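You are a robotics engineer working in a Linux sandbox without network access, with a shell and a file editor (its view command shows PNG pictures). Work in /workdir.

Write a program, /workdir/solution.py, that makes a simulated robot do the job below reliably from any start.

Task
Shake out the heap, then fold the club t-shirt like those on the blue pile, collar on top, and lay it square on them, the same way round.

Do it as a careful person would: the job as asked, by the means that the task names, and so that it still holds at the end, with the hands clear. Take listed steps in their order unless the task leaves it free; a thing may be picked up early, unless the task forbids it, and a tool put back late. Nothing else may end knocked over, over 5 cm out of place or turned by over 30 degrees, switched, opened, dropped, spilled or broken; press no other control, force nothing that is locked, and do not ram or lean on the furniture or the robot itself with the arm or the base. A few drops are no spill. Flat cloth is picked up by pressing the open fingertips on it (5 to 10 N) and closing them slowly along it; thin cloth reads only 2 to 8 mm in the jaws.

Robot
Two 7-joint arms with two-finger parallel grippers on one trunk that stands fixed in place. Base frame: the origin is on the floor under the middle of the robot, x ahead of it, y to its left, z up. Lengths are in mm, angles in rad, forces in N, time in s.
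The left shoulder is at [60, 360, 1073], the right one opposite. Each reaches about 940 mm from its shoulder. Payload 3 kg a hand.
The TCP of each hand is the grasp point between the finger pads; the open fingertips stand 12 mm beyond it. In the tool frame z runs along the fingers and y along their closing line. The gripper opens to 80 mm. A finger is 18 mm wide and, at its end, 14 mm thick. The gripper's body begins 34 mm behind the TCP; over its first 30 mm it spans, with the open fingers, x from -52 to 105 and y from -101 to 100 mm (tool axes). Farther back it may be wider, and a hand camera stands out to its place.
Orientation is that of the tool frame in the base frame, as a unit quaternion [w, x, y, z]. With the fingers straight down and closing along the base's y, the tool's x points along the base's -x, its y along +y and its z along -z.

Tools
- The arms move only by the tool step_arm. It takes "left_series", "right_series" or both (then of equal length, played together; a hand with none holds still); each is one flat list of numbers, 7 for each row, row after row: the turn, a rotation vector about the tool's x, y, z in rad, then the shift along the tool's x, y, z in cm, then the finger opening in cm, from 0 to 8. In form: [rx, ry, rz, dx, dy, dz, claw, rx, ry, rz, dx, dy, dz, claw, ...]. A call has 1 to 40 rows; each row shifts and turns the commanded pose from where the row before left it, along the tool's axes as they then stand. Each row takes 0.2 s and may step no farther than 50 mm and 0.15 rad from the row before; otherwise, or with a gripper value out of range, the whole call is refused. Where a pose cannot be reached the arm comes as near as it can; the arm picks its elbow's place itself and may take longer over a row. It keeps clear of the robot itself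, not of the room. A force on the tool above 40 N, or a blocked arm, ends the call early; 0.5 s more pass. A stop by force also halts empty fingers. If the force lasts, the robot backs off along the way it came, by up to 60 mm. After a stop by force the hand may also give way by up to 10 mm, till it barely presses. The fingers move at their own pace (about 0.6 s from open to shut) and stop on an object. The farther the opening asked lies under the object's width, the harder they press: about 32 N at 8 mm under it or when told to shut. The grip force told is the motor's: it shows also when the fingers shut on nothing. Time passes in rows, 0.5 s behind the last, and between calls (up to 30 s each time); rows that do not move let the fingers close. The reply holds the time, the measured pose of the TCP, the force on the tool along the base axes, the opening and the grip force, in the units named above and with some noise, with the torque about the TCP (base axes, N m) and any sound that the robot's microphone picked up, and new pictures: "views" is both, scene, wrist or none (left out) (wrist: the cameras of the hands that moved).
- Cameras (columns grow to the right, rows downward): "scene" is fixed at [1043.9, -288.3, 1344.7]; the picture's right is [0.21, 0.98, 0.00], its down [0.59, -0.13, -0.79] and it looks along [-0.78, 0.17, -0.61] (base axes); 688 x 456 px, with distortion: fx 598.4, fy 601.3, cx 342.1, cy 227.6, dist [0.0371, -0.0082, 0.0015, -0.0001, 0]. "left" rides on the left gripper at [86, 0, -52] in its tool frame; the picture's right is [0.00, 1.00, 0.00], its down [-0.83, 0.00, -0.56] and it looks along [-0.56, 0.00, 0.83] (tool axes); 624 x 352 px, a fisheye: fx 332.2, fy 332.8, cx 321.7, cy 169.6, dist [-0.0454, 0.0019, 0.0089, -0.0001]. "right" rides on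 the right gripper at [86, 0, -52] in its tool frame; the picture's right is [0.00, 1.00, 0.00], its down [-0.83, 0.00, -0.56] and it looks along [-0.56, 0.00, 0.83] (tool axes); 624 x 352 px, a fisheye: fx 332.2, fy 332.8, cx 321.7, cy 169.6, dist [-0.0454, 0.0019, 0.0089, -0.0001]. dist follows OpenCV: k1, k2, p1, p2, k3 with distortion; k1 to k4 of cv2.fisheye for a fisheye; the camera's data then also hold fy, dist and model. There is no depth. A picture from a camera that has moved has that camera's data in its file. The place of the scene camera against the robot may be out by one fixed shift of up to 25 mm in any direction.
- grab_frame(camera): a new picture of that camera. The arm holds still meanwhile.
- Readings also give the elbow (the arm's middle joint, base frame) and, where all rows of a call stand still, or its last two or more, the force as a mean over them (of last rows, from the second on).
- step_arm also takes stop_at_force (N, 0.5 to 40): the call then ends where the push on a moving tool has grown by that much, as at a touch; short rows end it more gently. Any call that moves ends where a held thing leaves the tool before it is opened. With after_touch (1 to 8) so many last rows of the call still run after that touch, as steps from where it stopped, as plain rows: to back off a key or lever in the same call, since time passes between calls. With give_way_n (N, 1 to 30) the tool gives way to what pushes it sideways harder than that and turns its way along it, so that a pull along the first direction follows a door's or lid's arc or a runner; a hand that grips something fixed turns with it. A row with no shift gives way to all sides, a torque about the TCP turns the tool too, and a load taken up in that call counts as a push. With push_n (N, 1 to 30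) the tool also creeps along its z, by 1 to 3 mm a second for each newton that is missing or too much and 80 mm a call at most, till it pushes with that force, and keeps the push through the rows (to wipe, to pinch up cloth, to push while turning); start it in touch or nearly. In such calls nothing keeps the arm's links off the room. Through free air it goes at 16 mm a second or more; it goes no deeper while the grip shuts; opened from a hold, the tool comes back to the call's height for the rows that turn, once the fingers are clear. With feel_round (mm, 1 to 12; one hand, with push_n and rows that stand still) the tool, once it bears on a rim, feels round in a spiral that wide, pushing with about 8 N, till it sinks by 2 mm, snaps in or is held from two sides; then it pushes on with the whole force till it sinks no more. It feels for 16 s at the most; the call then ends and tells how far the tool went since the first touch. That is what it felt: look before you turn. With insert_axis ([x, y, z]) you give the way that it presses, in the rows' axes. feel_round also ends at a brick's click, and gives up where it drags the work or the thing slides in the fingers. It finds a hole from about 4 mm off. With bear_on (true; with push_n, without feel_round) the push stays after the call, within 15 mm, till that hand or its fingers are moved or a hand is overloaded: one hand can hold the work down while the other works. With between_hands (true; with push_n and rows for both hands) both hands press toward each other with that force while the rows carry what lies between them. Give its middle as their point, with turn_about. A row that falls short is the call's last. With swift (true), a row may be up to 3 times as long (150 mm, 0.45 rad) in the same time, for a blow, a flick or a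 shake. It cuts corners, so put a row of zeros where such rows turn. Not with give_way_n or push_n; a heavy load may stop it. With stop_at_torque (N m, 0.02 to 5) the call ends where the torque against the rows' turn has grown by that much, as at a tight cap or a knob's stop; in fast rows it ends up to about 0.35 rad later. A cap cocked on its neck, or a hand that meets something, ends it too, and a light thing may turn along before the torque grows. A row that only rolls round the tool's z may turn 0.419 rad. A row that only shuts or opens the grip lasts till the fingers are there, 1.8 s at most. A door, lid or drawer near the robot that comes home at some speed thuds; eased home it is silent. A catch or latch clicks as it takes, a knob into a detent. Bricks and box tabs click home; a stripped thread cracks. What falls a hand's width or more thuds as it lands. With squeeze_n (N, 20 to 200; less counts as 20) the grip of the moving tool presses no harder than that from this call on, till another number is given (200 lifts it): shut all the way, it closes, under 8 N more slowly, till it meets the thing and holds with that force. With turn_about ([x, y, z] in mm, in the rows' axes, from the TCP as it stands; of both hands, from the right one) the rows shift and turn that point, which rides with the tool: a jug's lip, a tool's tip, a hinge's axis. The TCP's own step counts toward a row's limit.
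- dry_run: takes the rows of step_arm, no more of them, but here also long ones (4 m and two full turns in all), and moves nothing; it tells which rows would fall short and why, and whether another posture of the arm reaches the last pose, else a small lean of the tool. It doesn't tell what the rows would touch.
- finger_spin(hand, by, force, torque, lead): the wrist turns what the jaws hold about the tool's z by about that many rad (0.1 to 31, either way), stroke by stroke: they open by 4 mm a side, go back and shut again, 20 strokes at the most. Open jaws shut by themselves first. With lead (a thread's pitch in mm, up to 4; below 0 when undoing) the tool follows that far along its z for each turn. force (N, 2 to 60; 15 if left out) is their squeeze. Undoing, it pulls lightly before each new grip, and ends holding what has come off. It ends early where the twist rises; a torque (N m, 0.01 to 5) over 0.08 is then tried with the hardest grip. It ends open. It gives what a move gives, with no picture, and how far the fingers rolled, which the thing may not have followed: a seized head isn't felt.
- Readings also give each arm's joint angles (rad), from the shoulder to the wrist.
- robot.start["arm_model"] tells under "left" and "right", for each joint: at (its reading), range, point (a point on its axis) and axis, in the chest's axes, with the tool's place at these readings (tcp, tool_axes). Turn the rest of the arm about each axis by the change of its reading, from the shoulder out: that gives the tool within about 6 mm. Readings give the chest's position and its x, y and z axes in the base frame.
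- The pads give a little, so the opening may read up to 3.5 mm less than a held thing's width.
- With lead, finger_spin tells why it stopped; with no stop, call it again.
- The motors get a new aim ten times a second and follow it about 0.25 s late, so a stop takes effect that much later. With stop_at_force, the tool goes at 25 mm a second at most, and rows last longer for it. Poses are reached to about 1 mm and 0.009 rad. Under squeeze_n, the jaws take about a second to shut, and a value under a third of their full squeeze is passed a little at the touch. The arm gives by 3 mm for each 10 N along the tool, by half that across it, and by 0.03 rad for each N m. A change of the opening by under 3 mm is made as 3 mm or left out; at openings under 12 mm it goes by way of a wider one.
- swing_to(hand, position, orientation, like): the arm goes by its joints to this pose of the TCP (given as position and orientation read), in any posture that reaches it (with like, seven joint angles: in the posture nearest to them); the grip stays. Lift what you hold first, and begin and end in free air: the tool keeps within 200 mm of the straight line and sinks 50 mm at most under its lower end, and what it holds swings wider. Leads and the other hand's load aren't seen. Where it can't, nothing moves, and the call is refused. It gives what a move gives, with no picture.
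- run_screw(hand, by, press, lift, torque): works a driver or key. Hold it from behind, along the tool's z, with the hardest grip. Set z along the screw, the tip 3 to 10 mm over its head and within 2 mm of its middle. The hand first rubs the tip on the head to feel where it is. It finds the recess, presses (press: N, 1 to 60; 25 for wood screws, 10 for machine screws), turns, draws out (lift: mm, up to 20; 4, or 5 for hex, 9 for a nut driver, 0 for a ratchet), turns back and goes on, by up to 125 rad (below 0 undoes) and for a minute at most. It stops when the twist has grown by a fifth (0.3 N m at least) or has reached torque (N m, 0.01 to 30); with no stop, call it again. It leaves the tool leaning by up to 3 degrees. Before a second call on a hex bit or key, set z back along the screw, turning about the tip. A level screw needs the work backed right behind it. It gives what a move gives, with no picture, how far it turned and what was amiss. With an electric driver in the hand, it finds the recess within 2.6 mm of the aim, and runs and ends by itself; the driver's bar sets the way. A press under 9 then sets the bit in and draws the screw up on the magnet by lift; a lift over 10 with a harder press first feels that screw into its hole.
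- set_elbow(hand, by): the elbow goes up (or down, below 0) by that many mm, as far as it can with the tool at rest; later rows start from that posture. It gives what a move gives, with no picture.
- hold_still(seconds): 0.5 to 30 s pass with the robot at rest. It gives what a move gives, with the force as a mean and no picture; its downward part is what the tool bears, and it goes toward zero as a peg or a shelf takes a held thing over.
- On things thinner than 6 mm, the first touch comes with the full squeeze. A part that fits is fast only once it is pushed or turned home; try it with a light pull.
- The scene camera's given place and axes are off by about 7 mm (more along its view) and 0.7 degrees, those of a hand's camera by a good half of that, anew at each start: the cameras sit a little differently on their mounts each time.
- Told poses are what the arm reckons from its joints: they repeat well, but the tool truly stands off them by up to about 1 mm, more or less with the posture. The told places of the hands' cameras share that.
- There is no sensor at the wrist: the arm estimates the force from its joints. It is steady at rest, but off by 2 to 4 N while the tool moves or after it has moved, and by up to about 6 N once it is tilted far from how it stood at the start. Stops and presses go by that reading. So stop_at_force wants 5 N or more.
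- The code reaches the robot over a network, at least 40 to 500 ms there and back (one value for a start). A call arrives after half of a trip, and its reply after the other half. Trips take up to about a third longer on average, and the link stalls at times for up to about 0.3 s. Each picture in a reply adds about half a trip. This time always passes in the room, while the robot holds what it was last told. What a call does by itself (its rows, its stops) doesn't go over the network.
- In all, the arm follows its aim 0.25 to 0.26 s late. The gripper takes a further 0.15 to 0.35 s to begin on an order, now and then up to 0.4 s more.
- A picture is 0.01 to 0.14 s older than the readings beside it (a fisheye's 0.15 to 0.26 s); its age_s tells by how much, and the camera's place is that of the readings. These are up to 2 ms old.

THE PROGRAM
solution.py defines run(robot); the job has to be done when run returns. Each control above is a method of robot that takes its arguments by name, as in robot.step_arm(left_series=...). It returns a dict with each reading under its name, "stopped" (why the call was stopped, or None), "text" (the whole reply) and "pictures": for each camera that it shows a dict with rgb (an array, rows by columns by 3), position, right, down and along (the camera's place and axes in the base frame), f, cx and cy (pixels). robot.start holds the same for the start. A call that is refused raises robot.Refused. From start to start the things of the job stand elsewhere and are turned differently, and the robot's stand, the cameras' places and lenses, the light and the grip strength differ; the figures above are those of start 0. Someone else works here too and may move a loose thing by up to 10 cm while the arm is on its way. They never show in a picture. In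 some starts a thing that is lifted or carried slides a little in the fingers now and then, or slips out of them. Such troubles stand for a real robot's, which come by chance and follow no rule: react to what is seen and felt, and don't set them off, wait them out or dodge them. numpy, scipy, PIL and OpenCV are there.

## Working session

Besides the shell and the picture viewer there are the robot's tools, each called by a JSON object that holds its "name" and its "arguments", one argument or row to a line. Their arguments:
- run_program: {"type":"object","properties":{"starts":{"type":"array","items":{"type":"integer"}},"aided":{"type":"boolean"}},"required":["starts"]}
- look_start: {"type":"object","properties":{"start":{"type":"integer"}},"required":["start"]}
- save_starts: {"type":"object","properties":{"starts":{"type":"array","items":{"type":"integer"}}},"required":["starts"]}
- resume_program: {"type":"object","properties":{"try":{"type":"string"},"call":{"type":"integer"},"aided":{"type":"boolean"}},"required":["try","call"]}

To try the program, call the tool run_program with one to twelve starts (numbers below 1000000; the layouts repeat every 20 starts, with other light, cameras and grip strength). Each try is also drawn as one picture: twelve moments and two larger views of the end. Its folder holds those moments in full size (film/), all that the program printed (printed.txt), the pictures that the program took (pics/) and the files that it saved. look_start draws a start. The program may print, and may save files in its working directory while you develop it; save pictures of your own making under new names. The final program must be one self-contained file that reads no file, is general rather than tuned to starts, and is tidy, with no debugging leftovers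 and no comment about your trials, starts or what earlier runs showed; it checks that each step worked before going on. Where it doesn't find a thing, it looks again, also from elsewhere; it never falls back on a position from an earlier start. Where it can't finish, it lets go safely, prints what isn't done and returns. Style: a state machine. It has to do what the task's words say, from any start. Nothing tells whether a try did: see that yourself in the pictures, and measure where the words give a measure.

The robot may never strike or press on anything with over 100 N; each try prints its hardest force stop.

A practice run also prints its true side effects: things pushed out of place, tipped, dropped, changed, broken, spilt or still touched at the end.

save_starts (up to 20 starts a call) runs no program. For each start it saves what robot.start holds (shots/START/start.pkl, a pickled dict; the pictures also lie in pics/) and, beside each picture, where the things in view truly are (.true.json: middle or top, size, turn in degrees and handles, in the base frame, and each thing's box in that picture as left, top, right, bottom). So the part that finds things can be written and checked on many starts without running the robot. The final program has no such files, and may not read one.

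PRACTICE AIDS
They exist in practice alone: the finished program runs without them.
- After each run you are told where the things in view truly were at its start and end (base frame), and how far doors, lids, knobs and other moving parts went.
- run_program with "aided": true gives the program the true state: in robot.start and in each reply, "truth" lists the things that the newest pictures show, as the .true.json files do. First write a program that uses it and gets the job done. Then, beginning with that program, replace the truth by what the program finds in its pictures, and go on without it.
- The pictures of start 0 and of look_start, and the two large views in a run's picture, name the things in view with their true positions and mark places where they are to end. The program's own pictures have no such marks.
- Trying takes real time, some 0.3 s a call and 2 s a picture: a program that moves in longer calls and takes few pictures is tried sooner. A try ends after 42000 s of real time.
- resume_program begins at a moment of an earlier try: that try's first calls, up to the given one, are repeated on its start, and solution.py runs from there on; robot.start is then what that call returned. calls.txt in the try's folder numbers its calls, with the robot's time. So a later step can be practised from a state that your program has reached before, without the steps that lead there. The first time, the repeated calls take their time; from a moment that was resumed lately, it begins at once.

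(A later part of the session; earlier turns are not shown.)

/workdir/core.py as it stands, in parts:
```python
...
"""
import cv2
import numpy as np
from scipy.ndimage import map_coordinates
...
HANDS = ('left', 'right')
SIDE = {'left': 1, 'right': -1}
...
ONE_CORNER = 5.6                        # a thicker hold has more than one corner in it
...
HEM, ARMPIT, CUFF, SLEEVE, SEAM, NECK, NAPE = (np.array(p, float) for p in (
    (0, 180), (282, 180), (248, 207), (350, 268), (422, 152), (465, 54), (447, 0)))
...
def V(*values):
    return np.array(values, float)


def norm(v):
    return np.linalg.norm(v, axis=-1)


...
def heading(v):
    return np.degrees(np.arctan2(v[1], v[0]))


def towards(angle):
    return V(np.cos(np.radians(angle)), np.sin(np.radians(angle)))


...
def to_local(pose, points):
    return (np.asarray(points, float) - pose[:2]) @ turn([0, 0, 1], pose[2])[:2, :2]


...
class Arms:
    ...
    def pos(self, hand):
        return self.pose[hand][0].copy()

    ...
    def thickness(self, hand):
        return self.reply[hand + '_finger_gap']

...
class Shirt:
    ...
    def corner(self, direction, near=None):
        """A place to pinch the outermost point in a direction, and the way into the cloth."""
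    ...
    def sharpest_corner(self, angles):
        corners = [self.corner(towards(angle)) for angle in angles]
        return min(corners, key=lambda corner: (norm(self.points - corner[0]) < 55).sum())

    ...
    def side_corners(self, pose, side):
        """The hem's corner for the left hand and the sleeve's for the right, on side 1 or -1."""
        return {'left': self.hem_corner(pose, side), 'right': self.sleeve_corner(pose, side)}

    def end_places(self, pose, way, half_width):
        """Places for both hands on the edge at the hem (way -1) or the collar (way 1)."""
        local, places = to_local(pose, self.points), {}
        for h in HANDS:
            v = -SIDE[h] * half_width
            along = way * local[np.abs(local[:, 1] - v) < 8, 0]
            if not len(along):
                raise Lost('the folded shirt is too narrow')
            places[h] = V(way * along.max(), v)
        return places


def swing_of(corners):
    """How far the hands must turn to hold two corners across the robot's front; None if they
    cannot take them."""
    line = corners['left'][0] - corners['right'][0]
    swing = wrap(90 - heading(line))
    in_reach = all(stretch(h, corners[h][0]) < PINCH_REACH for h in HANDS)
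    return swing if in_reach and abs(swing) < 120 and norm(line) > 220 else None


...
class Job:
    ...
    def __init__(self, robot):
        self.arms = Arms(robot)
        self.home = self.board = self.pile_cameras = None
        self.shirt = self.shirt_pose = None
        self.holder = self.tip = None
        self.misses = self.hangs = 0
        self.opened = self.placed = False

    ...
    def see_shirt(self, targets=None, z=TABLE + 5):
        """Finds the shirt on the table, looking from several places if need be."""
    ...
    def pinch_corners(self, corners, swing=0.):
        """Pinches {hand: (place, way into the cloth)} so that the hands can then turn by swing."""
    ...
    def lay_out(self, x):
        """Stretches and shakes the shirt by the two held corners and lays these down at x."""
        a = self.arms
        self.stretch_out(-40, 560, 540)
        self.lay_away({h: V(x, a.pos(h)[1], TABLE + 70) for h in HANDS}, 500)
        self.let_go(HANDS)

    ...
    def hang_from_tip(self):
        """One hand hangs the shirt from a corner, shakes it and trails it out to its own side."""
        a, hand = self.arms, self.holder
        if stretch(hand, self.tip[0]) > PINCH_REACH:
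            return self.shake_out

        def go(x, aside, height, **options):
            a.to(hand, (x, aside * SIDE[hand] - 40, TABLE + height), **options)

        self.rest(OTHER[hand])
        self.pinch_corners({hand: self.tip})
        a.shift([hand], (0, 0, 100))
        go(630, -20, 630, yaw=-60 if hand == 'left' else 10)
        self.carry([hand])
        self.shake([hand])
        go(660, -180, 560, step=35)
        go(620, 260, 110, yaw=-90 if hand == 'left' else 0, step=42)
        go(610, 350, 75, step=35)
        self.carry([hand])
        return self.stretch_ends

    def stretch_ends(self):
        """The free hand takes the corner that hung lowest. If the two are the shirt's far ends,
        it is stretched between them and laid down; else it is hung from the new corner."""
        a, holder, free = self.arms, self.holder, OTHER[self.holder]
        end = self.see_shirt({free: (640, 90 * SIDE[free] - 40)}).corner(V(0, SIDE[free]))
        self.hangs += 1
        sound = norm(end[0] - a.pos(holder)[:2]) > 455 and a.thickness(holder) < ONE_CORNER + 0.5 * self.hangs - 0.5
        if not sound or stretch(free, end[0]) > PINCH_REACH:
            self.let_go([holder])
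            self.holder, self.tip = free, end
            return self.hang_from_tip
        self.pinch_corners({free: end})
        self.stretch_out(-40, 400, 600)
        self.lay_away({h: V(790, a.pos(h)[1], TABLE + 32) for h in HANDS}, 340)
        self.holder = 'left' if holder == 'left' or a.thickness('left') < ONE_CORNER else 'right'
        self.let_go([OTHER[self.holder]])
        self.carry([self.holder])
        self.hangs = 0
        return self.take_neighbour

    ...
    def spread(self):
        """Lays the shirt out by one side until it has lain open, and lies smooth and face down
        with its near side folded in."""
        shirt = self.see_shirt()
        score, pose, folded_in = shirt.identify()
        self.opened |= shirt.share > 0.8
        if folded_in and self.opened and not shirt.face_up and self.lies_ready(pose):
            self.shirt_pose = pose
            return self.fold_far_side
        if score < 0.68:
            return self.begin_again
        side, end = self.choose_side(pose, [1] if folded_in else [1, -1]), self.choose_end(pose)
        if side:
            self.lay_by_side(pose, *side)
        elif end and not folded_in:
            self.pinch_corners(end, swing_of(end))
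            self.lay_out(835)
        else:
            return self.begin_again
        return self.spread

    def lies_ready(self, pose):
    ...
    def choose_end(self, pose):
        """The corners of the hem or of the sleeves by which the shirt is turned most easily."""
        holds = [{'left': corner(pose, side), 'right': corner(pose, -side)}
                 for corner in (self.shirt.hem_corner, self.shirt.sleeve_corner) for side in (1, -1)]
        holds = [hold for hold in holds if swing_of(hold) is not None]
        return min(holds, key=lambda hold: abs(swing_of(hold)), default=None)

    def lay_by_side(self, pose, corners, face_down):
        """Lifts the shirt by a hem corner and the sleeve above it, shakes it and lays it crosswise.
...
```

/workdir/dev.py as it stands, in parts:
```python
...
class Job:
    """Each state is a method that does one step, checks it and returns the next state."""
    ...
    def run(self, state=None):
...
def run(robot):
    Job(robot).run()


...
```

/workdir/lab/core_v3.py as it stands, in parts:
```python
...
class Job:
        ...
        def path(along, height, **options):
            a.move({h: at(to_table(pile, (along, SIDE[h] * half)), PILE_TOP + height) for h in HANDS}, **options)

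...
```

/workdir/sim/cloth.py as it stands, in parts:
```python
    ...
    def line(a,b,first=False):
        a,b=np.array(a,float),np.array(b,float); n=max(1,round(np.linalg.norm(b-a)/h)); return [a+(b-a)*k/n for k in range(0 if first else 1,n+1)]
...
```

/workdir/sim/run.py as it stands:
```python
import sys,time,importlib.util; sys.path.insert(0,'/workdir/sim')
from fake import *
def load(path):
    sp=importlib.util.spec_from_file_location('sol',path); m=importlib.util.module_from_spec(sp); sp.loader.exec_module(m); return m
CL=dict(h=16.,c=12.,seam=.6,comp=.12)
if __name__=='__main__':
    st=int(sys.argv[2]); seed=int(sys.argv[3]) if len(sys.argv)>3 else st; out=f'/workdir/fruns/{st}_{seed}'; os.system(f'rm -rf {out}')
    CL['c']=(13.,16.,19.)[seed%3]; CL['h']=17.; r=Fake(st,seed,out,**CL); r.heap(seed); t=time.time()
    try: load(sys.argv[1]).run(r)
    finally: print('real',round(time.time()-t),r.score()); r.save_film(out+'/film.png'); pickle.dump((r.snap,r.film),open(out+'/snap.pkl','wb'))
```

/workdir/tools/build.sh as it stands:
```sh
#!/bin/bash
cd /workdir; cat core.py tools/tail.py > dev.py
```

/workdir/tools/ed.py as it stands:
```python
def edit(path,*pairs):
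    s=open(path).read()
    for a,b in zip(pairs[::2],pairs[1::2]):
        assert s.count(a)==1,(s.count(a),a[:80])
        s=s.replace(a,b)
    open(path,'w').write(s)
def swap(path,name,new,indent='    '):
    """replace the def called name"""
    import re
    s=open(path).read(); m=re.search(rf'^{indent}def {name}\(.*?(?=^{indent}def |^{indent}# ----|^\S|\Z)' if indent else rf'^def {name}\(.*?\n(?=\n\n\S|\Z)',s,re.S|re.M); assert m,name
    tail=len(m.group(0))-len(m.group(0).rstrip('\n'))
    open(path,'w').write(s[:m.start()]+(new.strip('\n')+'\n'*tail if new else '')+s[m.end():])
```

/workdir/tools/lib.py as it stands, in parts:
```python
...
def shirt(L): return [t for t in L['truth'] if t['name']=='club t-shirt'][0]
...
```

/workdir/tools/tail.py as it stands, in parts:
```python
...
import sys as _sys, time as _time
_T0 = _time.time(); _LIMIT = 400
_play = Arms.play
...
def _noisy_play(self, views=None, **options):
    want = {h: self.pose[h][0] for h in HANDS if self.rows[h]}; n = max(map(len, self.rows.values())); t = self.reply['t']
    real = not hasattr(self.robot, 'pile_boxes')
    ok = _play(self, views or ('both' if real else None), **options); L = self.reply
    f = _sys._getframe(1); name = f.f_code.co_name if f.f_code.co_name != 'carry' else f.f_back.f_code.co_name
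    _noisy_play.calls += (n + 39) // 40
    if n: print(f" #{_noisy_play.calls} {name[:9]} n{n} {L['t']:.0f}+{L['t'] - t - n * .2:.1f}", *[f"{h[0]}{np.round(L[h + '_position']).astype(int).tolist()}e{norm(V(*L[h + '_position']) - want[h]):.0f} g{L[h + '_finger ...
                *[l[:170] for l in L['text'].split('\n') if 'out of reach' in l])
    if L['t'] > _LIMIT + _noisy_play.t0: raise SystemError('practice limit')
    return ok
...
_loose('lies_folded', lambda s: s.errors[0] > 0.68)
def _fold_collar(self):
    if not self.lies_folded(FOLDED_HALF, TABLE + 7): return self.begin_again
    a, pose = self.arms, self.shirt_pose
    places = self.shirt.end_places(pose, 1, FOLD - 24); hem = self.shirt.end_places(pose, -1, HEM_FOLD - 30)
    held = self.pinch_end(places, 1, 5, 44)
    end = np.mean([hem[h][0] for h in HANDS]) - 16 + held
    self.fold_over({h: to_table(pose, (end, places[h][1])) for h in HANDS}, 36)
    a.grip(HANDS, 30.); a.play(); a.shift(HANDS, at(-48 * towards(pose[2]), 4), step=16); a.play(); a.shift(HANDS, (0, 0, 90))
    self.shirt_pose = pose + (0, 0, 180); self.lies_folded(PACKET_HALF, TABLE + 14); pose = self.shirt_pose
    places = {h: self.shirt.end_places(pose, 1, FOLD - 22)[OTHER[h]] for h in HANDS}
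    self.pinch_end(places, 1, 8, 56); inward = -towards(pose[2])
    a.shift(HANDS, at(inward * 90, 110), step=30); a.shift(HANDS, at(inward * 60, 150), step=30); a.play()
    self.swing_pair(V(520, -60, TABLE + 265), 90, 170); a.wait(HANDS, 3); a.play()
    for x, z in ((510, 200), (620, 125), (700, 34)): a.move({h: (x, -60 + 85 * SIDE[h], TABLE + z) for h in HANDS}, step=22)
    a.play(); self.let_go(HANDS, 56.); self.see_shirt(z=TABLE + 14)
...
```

View /workdir/view/a.png

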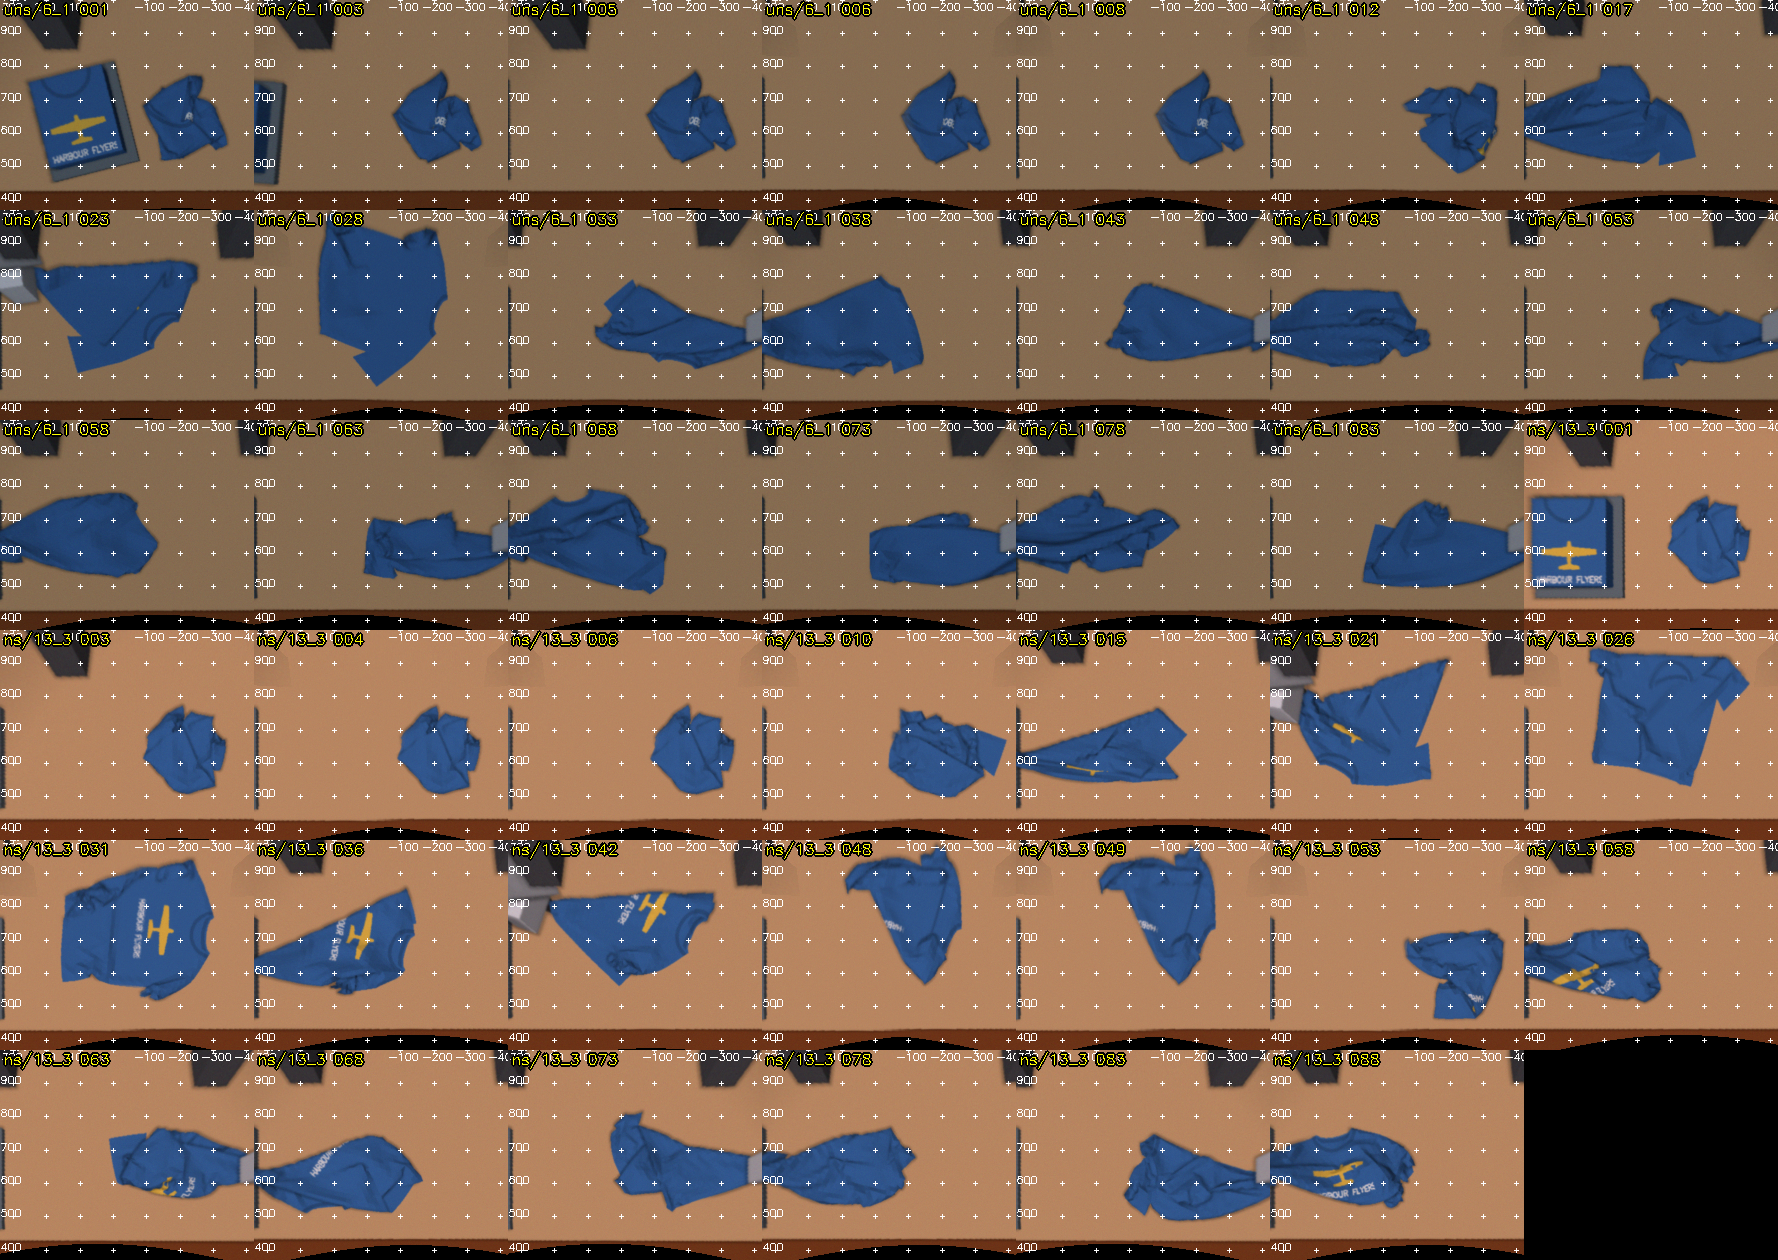

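```bash
cd /workdir; cat > /tmp/e.py <<'EOF'
import sys; sys.path.insert(0,'tools')
from ed import *
P='core.py'
edit(P,"""        go(660, -180, 560, step=35)
        go(620, 260, 110, yaw=-90 if hand == 'left' else 0, step=42)
        go(610, 350, 75, step=35)
""","""        go(510, -220, 560, step=40)
        go(750, 250, 130, yaw=-75 if hand == 'left' else -15, step=42)
        go(810, 360, 70, step=35)
""",
"""        end = self.see_shirt({free: (640, 90 * SIDE[free] - 40)}).corner(V(0, SIDE[free]))
""","""        end = self.see_shirt({free: (640, 90 * SIDE[free] - 40)}).corner(V(-0.45, SIDE[free]))
""",
"""        sound = norm(end[0] - a.pos(holder)[:2]) > 455 and a.thickness(holder) < ONE_CORNER + 0.5 * self.hangs - 0.5
        if not sound or""","""        long = norm(end[0] - a.pos(holder)[:2]) > 485 - 30 * self.hangs
        if not long or a.thickness(holder) > ONE_CORNER + self.hangs - 1 or""",
"""        if score < 0.68:
            return self.begin_again
        side, end = self.choose_side(pose, [1] if folded_in else [1, -1]), self.choose_end(pose)
        if side:
            self.lay_by_side(pose, *side)
        elif end and not folded_in:
            self.pinch_corners(end, swing_of(end))
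            self.lay_out(835)
        else:
            return self.begin_again
        return self.spread
""","""        known = score > 0.68
        self.guesses = 0 if known else self.guesses + 1
        side = known and self.choose_side(pose, folded_in)
        if side:
            self.lay_by_side(pose, *side)
            return self.spread
        pair = known and self.choose_end(pose) or shirt.share > 0.45 and self.guesses < 3 and shirt.near_corners()
        if not pair:
            return self.begin_again
        self.pinch_corners(pair, swing_of(pair))
        self.lay_out(835)
        return self.spread
""","self.misses = self.hangs = 0","self.misses = self.hangs = self.guesses = 0",
"""    def end_places(""","""    def near_corners(self):
        \"\"\"Two corners for the hands, on the robot's side, with little cloth beyond their line.\"\"\"
        corners = [self.sharpest_corner((a - 8, a, a + 8)) for a in range(60, 301, 24)]
        pairs = [{'left': left, 'right': right} for left, right in combinations(corners, 2)]

        def cost(pair):
            (left, _), (right, _) = pair.values()
            beyond = np.mean((self.points - right) @ towards(heading(left - right) + 90) > 20)
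            return 400 * beyond + abs(norm(left - right) - 360) / 4 + abs(swing_of(pair)) / 2

        return min((pair for pair in pairs if swing_of(pair) is not None), key=cost, default=None)

    def end_places(""",
"import cv2\n","from itertools import combinations\n\nimport cv2\n",
"norm(line) > 220 else None","norm(line) > 190 else None")
swap(P,'choose_side','''
    def choose_side(self, pose, folded_in):
        """The best hold on a side of the shirt as (corners, whether it can be laid towards the
        robot, face down, by them), or None."""
        holds = []
        for side in (1, -1):
            corners = self.shirt.side_corners(pose, side)
            hem, sleeve = (to_local(pose, corners[h][0]) * (1, side) for h in HANDS)
            true = norm(hem - HEM) < 65 and norm(sleeve - SLEEVE) < 80 and not (folded_in and side == -1)
            final = true and self.shirt.face_up == (side == 1)
            swing = swing_of(corners)
            if swing is not None:
                holds.append((100 * (final != self.opened) - 50 * true + abs(swing) / 9, corners, final))
        return min(holds, key=lambda hold: hold[0])[1:] if holds else None
''')
EOF
python3 /tmp/e.py && tools/build.sh && sed -i 's/^_LIMIT = 400/_LIMIT = 400/' tools/tail.py && time tools/two.sh dev.py 6 1 13 3; grep -v '^ #' f1.txt | cut -c1-170; echo; grep -v '^ #' f2.txt | cut -c1-170;  python3 tools/tops.py fruns/6_1 fruns/13_3 s=3 c=7 a=9
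```

```text
  board [635.  82.  14.] [([634.0, 82.0], 14)]
  board [612. 385.  -5.] [([612.0, 386.0], -5)]
   !! shelf right call 4 t=16.1 row 3
  board [615. 465.   0.] [([614.0, 467.0], 0)]
== clear_table -> shake_out r6
  own [[550,-314,761],[524,-160,756],[774,-226,741],[651,-246,763],[618,-161,811]] None
== shake_out -> shake_out r8
  own [[549,-312,761],[524,-159,756],[774,-226,741],[656,-241,759],[615,-165,813]] None
  own [[626,-132,748],[689,-60,745],[737,-282,741],[610,-106,741],[543,-253,796]] None
== shake_out -> hang_from_tip r23
== hang_from_tip -> stretch_ends r34
  own [[690,93,741],[817,346,814],[791,66,741],[533,-102,741],[609,-15,741]] None
== stretch_ends -> take_neighbour r53
  own [[596,40,764],[782,260,775],[514,122,741],[762,-242,761],[617,-150,741]] None
== take_neighbour -> spread r70
  own [[695,192,741],[910,142,745],[872,-49,762],[469,-79,741],[712,-239,744]] None
  fit 0.83 [786. 225. 262.] False down share 0.84
== spread -> spread r83
  own [[724,54,747],[651,119,763],[469,-141,741],[888,-231,759],[721,-289,741]] None
  fit 0.77 [679. 144. -88.] True up share 0.76
== spread -> spread r96
  own [[728,178,741],[839,108,775],[895,-195,760],[485,-62,741],[720,-235,741]] None
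  fit 0.8 [821. 223. 258.] False down share 0.8
== spread -> spread r110
  own [[744,67,745],[656,99,775],[445,-107,741],[956,-205,763],[683,-277,741]] None
  fit 0.78 [776. 184. 259.] False up share 0.78
== spread -> spread r125
  own [[684,135,741],[803,114,774],[718,-85,745],[528,-88,741],[794,-175,742]] None
  fit 0.74 [ 788.  283. -115.] True down share 0.59
  ready False [107. 114.  17.  28.  48.]
== spread -> spread r140
  own [[654,127,741],[802,29,794],[807,-119,745],[644,-156,741],[891,-223,741]] None
  fit 0.69 [755. 213. -88.] True down share 0.55
  ready False [114. 118.  57.  35.  29.]
== spread -> spread r153
  own [[795,95,746],[661,113,765],[497,-142,750],[896,-215,753],[721,-239,742]] None
  fit 0.76 [ 784.  191. -110.] True up share 0.72
== spread -> spread r164
  own [[719,93,749],[806,57,764],[891,-233,765],[502,-85,742],[734,-235,770]] None
  fit 0.75 [ 784.  217. -107.] True down share 0.68
  ready False [90. 79. 28. 54. 60.]
== spread -> spread r177
  own [[847,102,745],[746,159,761],[519,-21,750],[905,-190,752],[715,-180,743]] None
  fit 0.74 [ 824.  244. -111.] True up share 0.65
== spread -> spread r189
  own [[804,156,741],[904,58,776],[890,-222,780],[537,-35,741],[743,-205,769]] None
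  fit 0.78 [ 860.  237. -117.] True down share 0.68
  ready False [53. 62. 29. 45. 52.]
== spread -> spread r200
  own [[878,107,745],[726,89,759],[506,-106,750],[910,-252,758],[710,-253,744]] None
  fit 0.74 [ 836.  179. -111.] True up share 0.73
== spread -> spread r211
  own [[688,109,742],[909,129,771],[924,-119,772],[510,-63,741],[764,-172,758]] None
  fit 0.76 [ 791.  281. -106.] True down share 0.68
  ready False [61. 96. 17. 45. 80.]
real 223 {'t': 400, 'awake': 287, 'lo': [100.0, -564.0], 'hi': [88.0, -376.0], 'z': [45.0, 476.0], 'neck': [92.0, -630.0], 'board': [-20.0, 384.0, -14.0]}
Traceback (most recent call last):
  File "/workdir/sim/run.py", line 9, in <module>
    try: load(sys.argv[1]).run(r)
         ~~~~~~~~~~~~~~~~~~~~~^^^
  File "/workdir/dev.py", line 1029, in run
    Job(robot).run()
    ~~~~~~~~~~~~~~^^
  File "/workdir/dev.py", line 1019, in run
    state = state()
  File "/workdir/dev.py", line 1052, in g
    r = f(self, *a, **k); L = self.arms.reply if cls is Job else None
  File "/workdir/dev.py", line 866, in spread
    self.lay_by_side(pose, *side)
    ~~~~~~~~~~~~~~~~^^^^^^^^^^^^^
  File "/workdir/dev.py", line 918, in lay_by_side
    self.shake(HANDS)
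    ~~~~~~~~~~^^^^^^^
  File "/workdir/dev.py", line 691, in shake
    self.carry(hands, swift=True)
    ~~~~~~~~~~^^^^^^^^^^^^^^^^^^^
  File "/workdir/dev.py", line 637, in carry
    ran = self.arms.play(**options)
  File "/workdir/dev.py", line 1045, in _noisy_play
    if L['t'] > _LIMIT + _noisy_play.t0: raise SystemError('practice limit')
                                         ^^^^^^^^^^^^^^^^^^^^^^^^^^^^^^^^^^^
SystemError: practice limit

   !! shelf right call 1 t=0.2 row 0
  board [612. 168.  -0.] [([614.0, 174.0], 0)]
  board [611. 461.   0.] [([614.0, 466.0], 0)]
== clear_table -> shake_out r4
  own [[674,-204,807],[767,-204,748],[616,-220,741],[679,-222,809],[661,-306,765]] None
== shake_out -> shake_out r6
  own [[674,-201,805],[770,-198,750],[615,-220,741],[679,-221,808],[660,-306,766]] None
  own [[657,-106,813],[657,-51,750],[756,-71,747],[669,-393,741],[688,-155,756]] None
== shake_out -> hang_from_tip r20
== hang_from_tip -> stretch_ends r31
  own [[588,-128,741],[680,29,745],[832,322,795],[476,-17,748],[685,130,741]] None
== stretch_ends -> take_neighbour r50
  own [[906,-175,764],[628,-7,759],[808,252,758],[571,-151,741],[563,142,741]] None
== take_neighbour -> spread r64
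  own [[496,-149,741],[597,138,759],[888,161,755],[796,-348,741],[821,-115,756]] None
  fit 0.75 [560.  19. -20.] False down share 0.76
== spread -> spread r76
  own [[800,81,746],[588,157,741],[478,-176,755],[928,-240,761],[734,-310,741]] None
  fit 0.86 [760. 155. 267.] False up share 0.86
== spread -> spread r88
  own [[591,171,758],[829,101,759],[925,-215,769],[471,-168,741],[728,-303,741]] None
  fit 0.89 [764. 153. 265.] False down share 0.9
== spread -> spread r108
  own [[470,83,763],[731,144,760],[829,-177,743],[618,-206,745],[582,-316,748]] None
  fit 0.91 [568. 147. -88.] True down share 0.7
  ready True [12. 17. 10.  5.  6.]
== spread -> fold_far_side r111
== fold_far_side -> <lambda> r116
  own [[458,86,758],[635,139,760],[652,-205,783],[605,-204,745],[583,-306,756]] None
  folded True [  0.91   1.42   3.77 -21.14   1.19] [567. 157. -88.]
   !! arms close call 47 t=206.7 row 4 14
  own [[413,136,718],[683,133,743],[620,65,756],[538,52,748],[570,173,746]] None
  folded False [ 0.75 -0.37 69.33  0.88 18.26] [ 552. -294.   84.]
   !! short left call 51 t=222.8 row 19 by 11 mm 0.12 rad at [516. 255. 904.] q [-1.46 -1.71  1.44  2.38  1.58  1.79  2.08]
   !! arms close call 52 t=228.5 row 4 -5
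   !! short left call 52 t=229.9 row 10 by 6 mm 0.06 rad at [ 498.  -10. 1041.] q [-2.03 -0.3   2.81  1.77  2.86 -0.58  0.93]
   !! arms close call 53 t=230.9 row 0 -16
   !! short left call 53 t=231.1 row 1 by 4 mm 0.03 rad at [ 498.   -4. 1032.] q [-2.09 -0.28  2.86  1.8   2.86 -0.57  0.74]
   !! short left call 55 t=235.7 row 0 by 14 mm 0.10 rad at [541.  73. 984.] q [-2.26 -0.36  2.86  1.81  2.86 -0.58  0.29]
   !! force stop t=237.0 right
   swing_to left [ 0.52  0.15 -0.03  1.49  0.1   1.67  0.5 ] 0.011944339563628077
   swing_to right [-0.09 -0.01  0.4   1.69  0.06  1.65  0.31] 0.01608931365686205
  own [[473,118,792],[554,-1,776],[482,-24,751],[531,71,753],[470,55,791]] None
real 150 {'t': 247, 'awake': 172, 'lo': [-72.0, -495.0], 'hi': [-137.0, -433.0], 'z': [-54.0, 38.0], 'neck': [-145.0, -411.0], 'board': [-1.0, 293.0, 0.0]}
real	3m44.728s
user	6m13.461s
sys	0m1.313s
```

View /workdir/view/a.png

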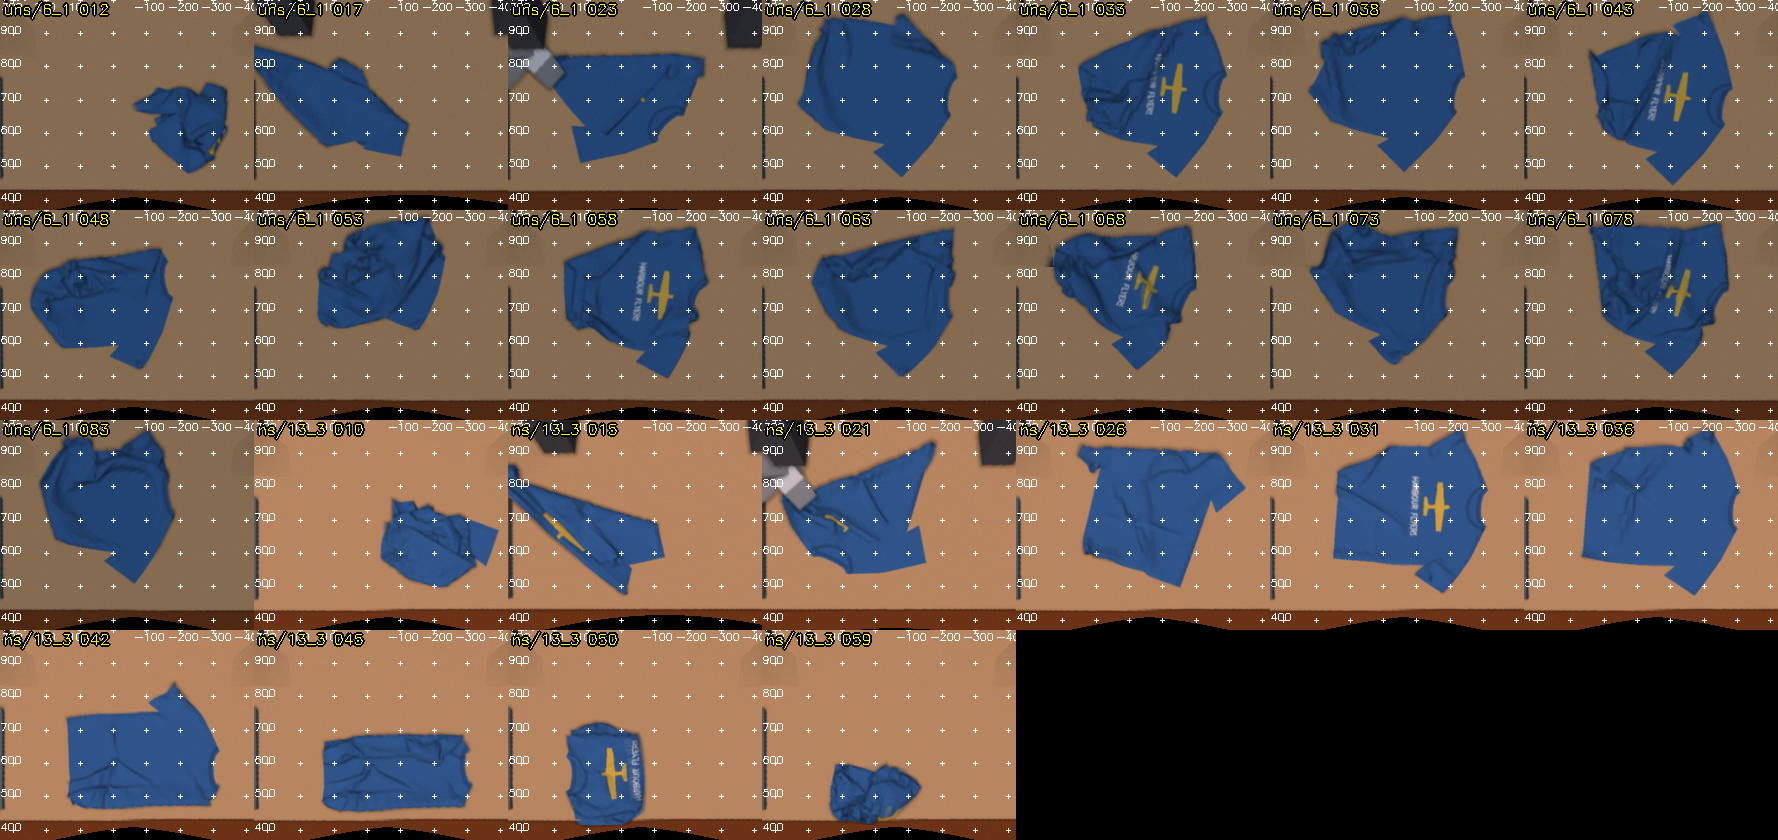

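```bash
cd /workdir; python3 - <<'EOF'
s=open('tools/tail.py').read()
s=s[:s.index('def _fold_collar')]
s=s.replace("ok = _play(self, views or ('both' if real else None), **options)","ok = _play(self, views or (('both' if _noisy_play.t0 else 'scene') if real else None), **options)")
s=s.replace("_LIMIT = 400","_LIMIT = 290")
s+='''_far = Job.fold_far_side
def fold_far_side(self):
    _noisy_play.t0 = 140
    return _far(self)
Job.fold_far_side = fold_far_side
'''
open('tools/tail.py','w').write(s)
EOF
tools/build.sh; cp dev.py solution.py; cp dev.py lab/b1.py
cat > tools/batch.sh <<'EOF'
#!/bin/bash
# batch.sh prog tag first last : surrogate runs start=n%20 seed=n
cd /workdir; mkdir -p batch/$2
seq $3 $4 | xargs -P2 -I{} sh -c "python3 sim/run.py $1 \$(({} % 20)) {} > batch/$2/{}.txt 2>&1"
EOF
chmod +x tools/batch.sh
nohup tools/batch.sh lab/b1.py b1 20 59 > /dev/null 2>&1 &
sleep 20; cat batch/b1/*.txt | head
```

```text
(no output)
```

{"name": "run_program", "arguments": {
  "starts": [18,11],
  "aided": true
}}

```text
start 18: the program ran to its end; ended at 15 s after 6 calls; force stops 0; side effects: none; picture: runs/009_start18/film.png
truly, at the start (base frame, mm): club t-shirt middle [621.0, -220.0, 775.0], its own corners (two of the hem, then the upper outer ends) [[702.0, -225.0, 742.0], [626.0, -243.0, 741.0], [604.0, -122.0, 741.0], [682.0, -293.0, 743.0]], the middle of its top edge [530.0, -167.0, 741.0], 17% lying open; parts box middle [461.0, -677.0, 972.0], turned -177.0 degrees; parts box middle [452.0, -683.0, 1012.0], turned -177.0 degrees; parts box middle [462.0, -685.0, 1060.0], turned -174.0 degrees; parts box middle [458.0, -678.0, 1120.0], turned 178.0 degrees; parts box middle [455.0, -681.0, 1172.0], turned 180.0 degrees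; parts box middle [685.0, -681.0, 1050.0], turned -178.0 degrees; parts box middle [689.0, -678.0, 1002.0], turned -179.0 degrees; parts box middle [682.0, -683.0, 967.0], turned -180.0 degrees; parts box middle [697.0, -682.0, 1110.0], turned -178.0 degrees; folded club t-shirt middle [648.0, 224.0, 786.0], turned -76.0 degrees; folded club t-shirt middle [647.0, 234.0, 765.0], turned -79.0 degrees; shirt board middle [645.0, 225.0, 747.0], turned -77.0 degrees
truly, at the end (base frame, mm): club t-shirt middle [621.0, -220.0, 775.0], its own corners (two of the hem, then the upper outer ends) [[702.0, -225.0, 742.0], [626.0, -243.0, 741.0], [604.0, -122.0, 741.0], [682.0, -293.0, 743.0]], the middle of its top edge [530.0, -167.0, 741.0], 17% lying open
 #1 look n8 2+0.7 l[550,150,1212]e0 g79.9 q0.1,1.7 r[509,-189,1213]e1 g79.9 q0.1,1.6 
 #2 look n2 4+1.3 l[550,150,1212]e0 g79.9 q0.1,1.7 r[509,-190,1213]e0 g79.9 q0.1,1.6 
 #3 look n5 6+1.5 l[549,301,1213]e1 g79.9 q0.0,1.6 r[509,-190,1213]e0 g79.9 q0.1,1.6 
 #4 look n7 10+1.6 l[549,30,1213]e0 g79.9 q0.1,1.7 r[510,-270,1212]e0 g79.9 q0.1,1.6 
 #5 look n4 12+1.5 l[630,150,1213]e0 g79.9 q0.1,1.8 r[510,-190,1213]e0 g79.9 q0.1,1.6 
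 #6 look n8 15+1.3 l[550,451,1212]e1 g79.9 q-0.0,1.6 r[510,-190,1213]e0 g79.9 q0.1,1.6 
Not done: the pile was not found

start 11: the program crashed; ended at 295 s after 54 calls; force stops 4, the hardest at 143 N; side effects: shirt board was pushed out of place; picture: runs/009_start11/film.png
truly, at the start (base frame, mm): club t-shirt middle [639.0, -200.0, 775.0], its own corners (two of the hem, then the upper outer ends) [[558.0, -195.0, 742.0], [634.0, -177.0, 741.0], [656.0, -298.0, 741.0], [578.0, -127.0, 743.0]], the middle of its top edge [730.0, -253.0, 741.0], 17% lying open; parts box middle [461.0, -677.0, 972.0], turned -177.0 degrees; parts box middle [452.0, -683.0, 1012.0], turned -177.0 degrees; parts box middle [462.0, -685.0, 1060.0], turned -174.0 degrees; folded club t-shirt middle [656.0, 214.0, 786.0], turned -98.0 degrees; folded club t-shirt middle [654.0, 211.0, 765.0], turned -101.0 degrees; shirt board middle [654.0, 216.0, 747.0], turned -99.0 degrees; parts box middle [689.0, -678.0, 1002.0], turned -179.0 degrees; parts box middle [682.0, -683.0, 967.0], turned -180.0 degrees
truly, at the end (base frame, mm): club t-shirt middle [780.0, -79.0, 749.0], its own corners (two of the hem, then the upper outer ends) [[617.0, 141.0, 742.0], [874.0, 157.0, 745.0], [950.0, -216.0, 753.0], [546.0, -212.0, 759.0]], the middle of its top edge [768.0, -198.0, 753.0], 63% lying open
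r3383
 #44 look n42 233+3.4 l[550,71,1211]e2 g79.8 q0.1,1.7 r[549,-186,1212]e4 g79.5 q0.1,1.6 
  own [[818,102,760],[587,139,753],[658,-173,741],[900,-199,768],[752,-113,742]] 0.65
  fit 0.65 [671. 149. -85.] True down share 0.58
 #45 pinch n15 245+8.8 l[595,122,772]e2 g2.7 q0.1,0.5 r[594,-149,773]e2 g5.1 q-0.3,0.5 
 #46 swing_pai n11 248+1.1 l[641,88,1298]e3 g2.7 q0.0,1.7 r[640,-163,1300]e3 g5.1 q-0.1,1.7 
 #47 stretch_o n10 250+-0.1 l[640,102,1299]e128 g2.7 q0.0,1.7 r[639,-178,1299]e132 g5.1 q-0.1,1.7 in row 2 (left hand): the force on the tool changed by as much
 #48 shake n10 254+1.6 l[640,92,1298]e1 g2.7 q0.0,1.7 r[640,-168,1300]e1 g5.1 q-0.1,1.7 
== spread -> spread r4034
 #49 look n38 263+1.4 l[550,71,1212]e2 g79.8 q0.1,1.7 r[550,-190,1213]e1 g80.1 q0.1,1.7 
  own [[553,107,742],[816,103,754],[775,-238,747],[459,-240,759],[652,-152,751]] 0.62
  fit 0.69 [ 702.  216. -103.] True down share 0.62
 #50 pinch n18 275+8.5 l[823,89,776]e1 g5.1 q0.1,0.7 r[843,-181,776]e2 g4.8 q-0.2,0.7 
 #51 swing_pai n11 278+1.1 l[638,102,1219]e3 g4.8 q0.0,1.5 r[640,-182,1219]e3 g4.8 q-0.0,1.5 
 #52 shake n11 282+1.5 l[658,101,1232]e5 g5.1 q0.1,1.6 r[659,-180,1309]e6 g4.8 q-0.1,1.8 
== spread -> spread r4656
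 #54 look n42 294+3.8 l[549,71,1212]e1 g79.8 q0.1,1.7 r[550,-190,1213]e1 g79.8 q0.1,1.6 
Traceback (most recent call last):
  File "solution.py", line 1029, in run
    Job(robot).run()
    ~~~~~~~~~~~~~~^^
  File "solution.py", line 1019, in run
    state = state()
  File "solution.py", line 1052, in g
    r = f(self, *a, **k); L = self.arms.reply if cls is Job else None
  File "solution.py", line 856, in spread
    shirt = self.see_shirt()
  File "solution.py", line 1052, in g
    r = f(self, *a, **k); L = self.arms.reply if cls is Job else None
  File "solution.py", line 589, in see_shirt
    view = PlanView(self.look({h: V(*p) + shift for h, p in targets.items()}), z, self.board)
                    ~~~~~~~~~^^^^^^^^^^^^^^^^^^^^^^^^^^^^^^^^^^^^^^^^^^^^^^^^
  File "solution.py", line 554, in look
    ran = a.play(views='wrist')
  File "solution.py", line 1045, in _noisy_play
    if L['t'] > _LIMIT + _noisy_play.t0: raise SystemError('practice limit')
                                         ^^^^^^^^^^^^^^^^^^^^^^^^^^^^^^^^^^^
SystemError: practice limit
```

```bash
cd /workdir; cut -c1-260 runs/009_start11/printed.txt | head -100; ls runs/009_start11/pics | wc -l; ls runs/009_start11; python3 tools/tops.py runs/009_start11 runs/009_start18 s=2 c=5
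```

```text
 #1 look n8 2+0.9 l[549,150,1213]e1 g80.1 q0.1,1.7 r[510,-190,1213]e1 g80.1 q0.1,1.6 
  board [642. 213.  -9.] []
 #2 push n36 11+1.4 l[682,308,930]e1 g80.1 q-0.4,1.1 r[400,-370,1120]e1 g80.1 q0.0,1.3 
 #3 look n12 15+1.1 l[555,464,1213]e1 g80.1 q-0.0,1.7 r[510,-190,1213]e1 g80.1 q0.1,1.6 
  board [651. 459.   7.] []
 #4 push n27 21+1.4 l[591,315,931]e1 g80.1 q-0.5,0.9 r[400,-370,1120]e1 g80.1 q0.1,1.3 
 #5 look n12 25+1.1 l[559,477,1213]e0 g80.1 q-0.0,1.7 r[510,-189,1213]e1 g80.1 q0.1,1.6 
  board [649. 473.   4.] []
 #6 push n28 30+-1.0 l[662,599,975]e62 g80.1 q0.5,1.3 r[400,-370,1120]e1 g80.1 q0.1,1.3 in row 16 (left hand): the force on the tool passed its limit 
 #7 look n15 34+1.0 l[559,474,1213]e1 g80.1 q-0.0,1.7 r[508,-190,1213]e2 g80.1 q0.1,1.6 
  board [650. 474.   4.] []
 #8 push n28 38+-1.0 l[663,599,977]e63 g80.1 q0.4,1.3 r[399,-369,1120]e1 g80.1 q0.0,1.3 in row 16 (left hand): the force on the tool passed its limit 
 #9 look n14 42+0.9 l[562,474,1213]e3 g80.1 q-0.0,1.7 r[509,-190,1213]e1 g80.1 q0.1,1.6 
  board [650. 473.   4.] []
 #10 push n28 46+-1.0 l[670,597,980]e71 g80.1 q0.4,1.3 r[400,-370,1119]e1 g80.1 q0.0,1.3 in row 16 (left hand): the force on the tool passed its limit 
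 #11 look n14 50+0.9 l[561,474,1214]e2 g80.1 q-0.0,1.7 r[510,-189,1213]e1 g80.1 q0.1,1.6 
  board [649. 473.   4.] []
 #12 push n28 55+-0.9 l[662,598,976]e62 g80.1 q0.4,1.3 r[400,-370,1121]e1 g80.1 q0.0,1.2 in row 16 (left hand): the force on the tool passed its limit 
 #13 look n15 59+0.9 l[561,474,1214]e3 g80.1 q-0.0,1.7 r[509,-189,1213]e1 g80.1 q0.1,1.6 
  board [649. 474.   4.] []
== clear_table -> shake_out r183
 #14 look n10 62+1.4 l[552,70,1214]e3 g80.1 q0.1,1.7 r[549,-189,1213]e1 g80.1 q0.1,1.6 
  own [[558,-195,742],[634,-177,741],[656,-298,741],[578,-127,743],[730,-253,741]] 0.17
 #15 shake_out n13 68+3.7 l[401,370,1122]e3 g80.1 q-0.0,1.3 r[629,-211,872]e1 g4.2 q-0.1,0.7 
 #16 shake_out n11 72+1.7 r[629,60,1241]e1 g4.2 q-0.2,1.5 
 #17 shake n9 76+1.5 r[628,60,1241]e2 g4.2 q-0.2,1.4 
 #18 look n33 84+1.5 l[552,70,1214]e3 g80.1 q0.1,1.7 r[549,-190,1212]e1 g80.1 q0.1,1.6 
  own [[595,-165,742],[590,-189,771],[711,-44,744],[518,-115,745],[625,-53,760]] 0.28
== shake_out -> hang_from_tip r589
 #19 pinch n27 97+7.8 l[698,-64,774]e2 g4.2 q-0.4,1.0 r[400,-370,1118]e2 g80.1 q0.1,1.2 
 #20 hang_from n14 101+0.9 l[635,-60,1371]e5 g3.9 q-0.1,1.3 
 #21 shake n9 104+1.3 l[634,-59,1372]e5 g3.9 q-0.1,1.3 
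 #22 hang_from n28 110+0.9 l[808,320,809]e2 g3.9 q-0.2,0.9 
== hang_from_tip -> stretch_ends r1037
 #23 look n8 114+1.7 r[549,-130,1213]e1 g80.1 q0.1,1.6 
  own [[572,-115,742],[703,-42,759],[800,339,804],[601,-130,767],[627,150,742]] 0.4
 #24 pinch n15 123+6.6 l[808,321,808]e3 g3.9 q-0.2,0.9 r[591,-108,774]e2 g6.3 q-0.5,0.5 
 #25 swing_pai n10 126+0.9 l[641,192,1141]e2 g3.9 q-0.0,1.3 r[640,-271,1141]e1 g6.3 q-0.0,1.3 
 #26 stretch_o n5 129+2.1 l[641,231,1141]e29 g4.2 q-0.0,1.3 r[641,-311,1140]e29 g6.3 q-0.0,1.3 in row 4 (right hand): the force on the tool changed by as muc
 #27 shake n10 132+0.9 l[640,222,1141]e1 g4.2 q-0.0,1.3 r[639,-302,1142]e2 g6.3 q-0.0,1.3 
 #28 stretch_e n23 138+1.3 l[787,222,770]e4 g4.2 q-0.2,0.9 r[790,-301,864]e2 g40.2 q-0.3,1.0 
== stretch_ends -> take_neighbour r1701
 #29 look n12 141+1.0 r[507,-79,1214]e3 g80.1 q0.1,1.6 
  own [[787,-311,746],[752,-136,745],[771,234,766],[803,-289,765],[716,-20,760]] 0.28
 #30 pinch n16 152+7.4 l[786,222,770]e4 g4.2 q-0.2,0.9 r[703,-189,776]e2 g4.2 q-0.3,0.7 
 #31 swing_pai n12 155+1.1 l[641,161,1300]e2 g4.2 q-0.1,1.8 r[638,-241,1301]e3 g4.2 q-0.1,1.7 
 #32 stretch_o n5 158+1.8 l[641,196,1301]e35 g4.2 q-0.1,1.8 r[638,-273,1302]e37 g4.5 q-0.0,1.7 in row 4 (left hand): the force on the tool changed by as much
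 #33 shake n10 161+1.2 l[641,186,1300]e1 g4.2 q-0.1,1.8 r[637,-264,1302]e1 g4.2 q-0.1,1.7 
== take_neighbour -> spread r2257
 #34 look n40 171+1.7 l[550,71,1213]e1 g80.1 q0.1,1.7 r[551,-192,1212]e2 g80.1 q0.1,1.6 
  own [[806,-321,755],[890,-167,741],[861,219,753],[531,-82,749],[722,134,742]] 0.69
  fit 0.68 [ 951. -206.  134.] False up share 0.69
 #35 pinch n18 182+7.7 l[856,201,773]e5 g4.2 q-0.1,0.6 r[550,-80,773]e4 g4.2 q-0.4,0.5 
 #36 swing_pai n13 186+1.0 l[641,161,1300]e2 g4.2 q-0.0,1.8 r[642,-242,1299]e3 g3.9 q-0.1,1.7 
 #37 stretch_o n5 190+3.0 l[641,224,1299]e6 g4.5 q0.0,1.7 r[641,-306,1299]e4 g4.2 q-0.0,1.7 in row 5 (left hand): the force on the tool changed by as much
 #38 shake n10 193+1.2 l[639,215,1300]e2 g4.2 q-0.0,1.7 r[639,-297,1301]e3 g4.2 q-0.0,1.7 
== spread -> spread r2831
 #39 look n38 202+1.5 l[549,71,1214]e2 g80.1 q0.1,1.7 r[548,-191,1212]e1 g80.1 q0.1,1.6 
  own [[536,-209,742],[555,120,743],[836,240,749],[854,-281,759],[786,-22,747]] 0.71
  fit 0.71 [523. -51.   4.] False down share 0.71
 #40 pinch n18 214+7.9 l[545,-185,776]e4 g3.9 q-0.1,0.8 r[864,-255,777]e2 g4.5 q-0.2,0.7 
 #41 swing_pai n14 216+-0.7 l[544,-184,867]e466 g3.9 q0.2,1.0 r[863,-256,872]e417 g4.5 q-0.2,0.9  left hand out of reach, approached as far as the arm can: row 2 (row 2: the arm would meet the other arm; short by 6.0 mm and 0.0 rad)
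 #42 shake n19 221+1.6 l[661,106,1228]e2 g3.9 q0.1,1.6 r[660,-205,1312]e2 g4.5 q-0.1,1.7 
== spread -> spread r3383
 #44 look n42 233+3.4 l[550,71,1211]e2 g79.8 q0.1,1.7 r[549,-186,1212]e4 g79.5 q0.1,1.6 
  own [[818,102,760],[587,139,753],[658,-173,741],[900,-199,768],[752,-113,742]] 0.65
  fit 0.65 [671. 149. -85.] True down share 0.58
 #45 pinch n15 245+8.8 l[595,122,772]e2 g2.7 q0.1,0.5 r[594,-149,773]e2 g5.1 q-0.3,0.5 
 #46 swing_pai n11 248+1.1 l[641,88,1298]e3 g2.7 q0.0,1.7 r[640,-163,1300]e3 g5.1 q-0.1,1.7 
 #47 stretch_o n10 250+-0.1 l[640,102,1299]e128 g2.7 q0.0,1.7 r[639,-178,1299]e132 g5.1 q-0.1,1.7 in row 2 (left hand): the force on the tool changed by as much
 #48 shake n10 254+1.6 l[640,92,1298]e1 g2.7 q0.0,1.7 r[640,-168,1300]e1 g5.1 q-0.1,1.7 
== spread -> spread r4034
 #49 look n38 263+1.4 l[550,71,1212]e2 g79.8 q0.1,1.7 r[550,-190,1213]e1 g80.1 q0.1,1.7 
  own [[553,107,742],[816,103,754],[775,-238,747],[459,-240,759],[652,-152,751]] 0.62
  fit 0.69 [ 702.  216. -103.] True down share 0.62
 #50 pinch n18 275+8.5 l[823,89,776]e1 g5.1 q0.1,0.7 r[843,-181,776]e2 g4.8 q-0.2,0.7 
 #51 swing_pai n11 278+1.1 l[638,102,1219]e3 g4.8 q0.0,1.5 r[640,-182,1219]e3 g4.8 q-0.0,1.5 
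 #52 shake n11 282+1.5 l[658,101,1232]e5 g5.1 q0.1,1.6 r[659,-180,1309]e6 g4.8 q-0.1,1.8 
== spread -> spread r4656
 #54 look n42 294+3.8 l[549,71,1212]e1 g79.8 q0.1,1.7 r[550,-190,1213]e1 g79.8 q0.1,1.6 
Traceback (most recent call last):
  File "solution.py", line 1029, in run
    Job(robot).run()
    ~~~~~~~~~~~~~~^^
  File "solution.py", line 1019, in run
    state = state()
  File "solution.py", line 1052, in g
    r = f(self, *a, **k); L = self.arms.reply if cls is Job else None
  File "solution.py", line 856, in spread
    shirt = self.see_shirt()
  File "solution.py", line 1052, in g
    r = f(self, *a, **k); L = self.arms.reply if cls is Job else None
  File "solution.py", line 589, in see_shirt
    view = PlanView(self.look({h: V(*p) + shift for h, p in targets.items()}), z, self.board)
                    ~~~~~~~~~^^^^^^^^^^^^^^^^^^^^^^^^^^^^^^^^^^^^^^^^^^^^^^^^
  File "solution.py", line 554, in look
66
calls.txt
film
film.png
pics
printed.txt
solution.py
```

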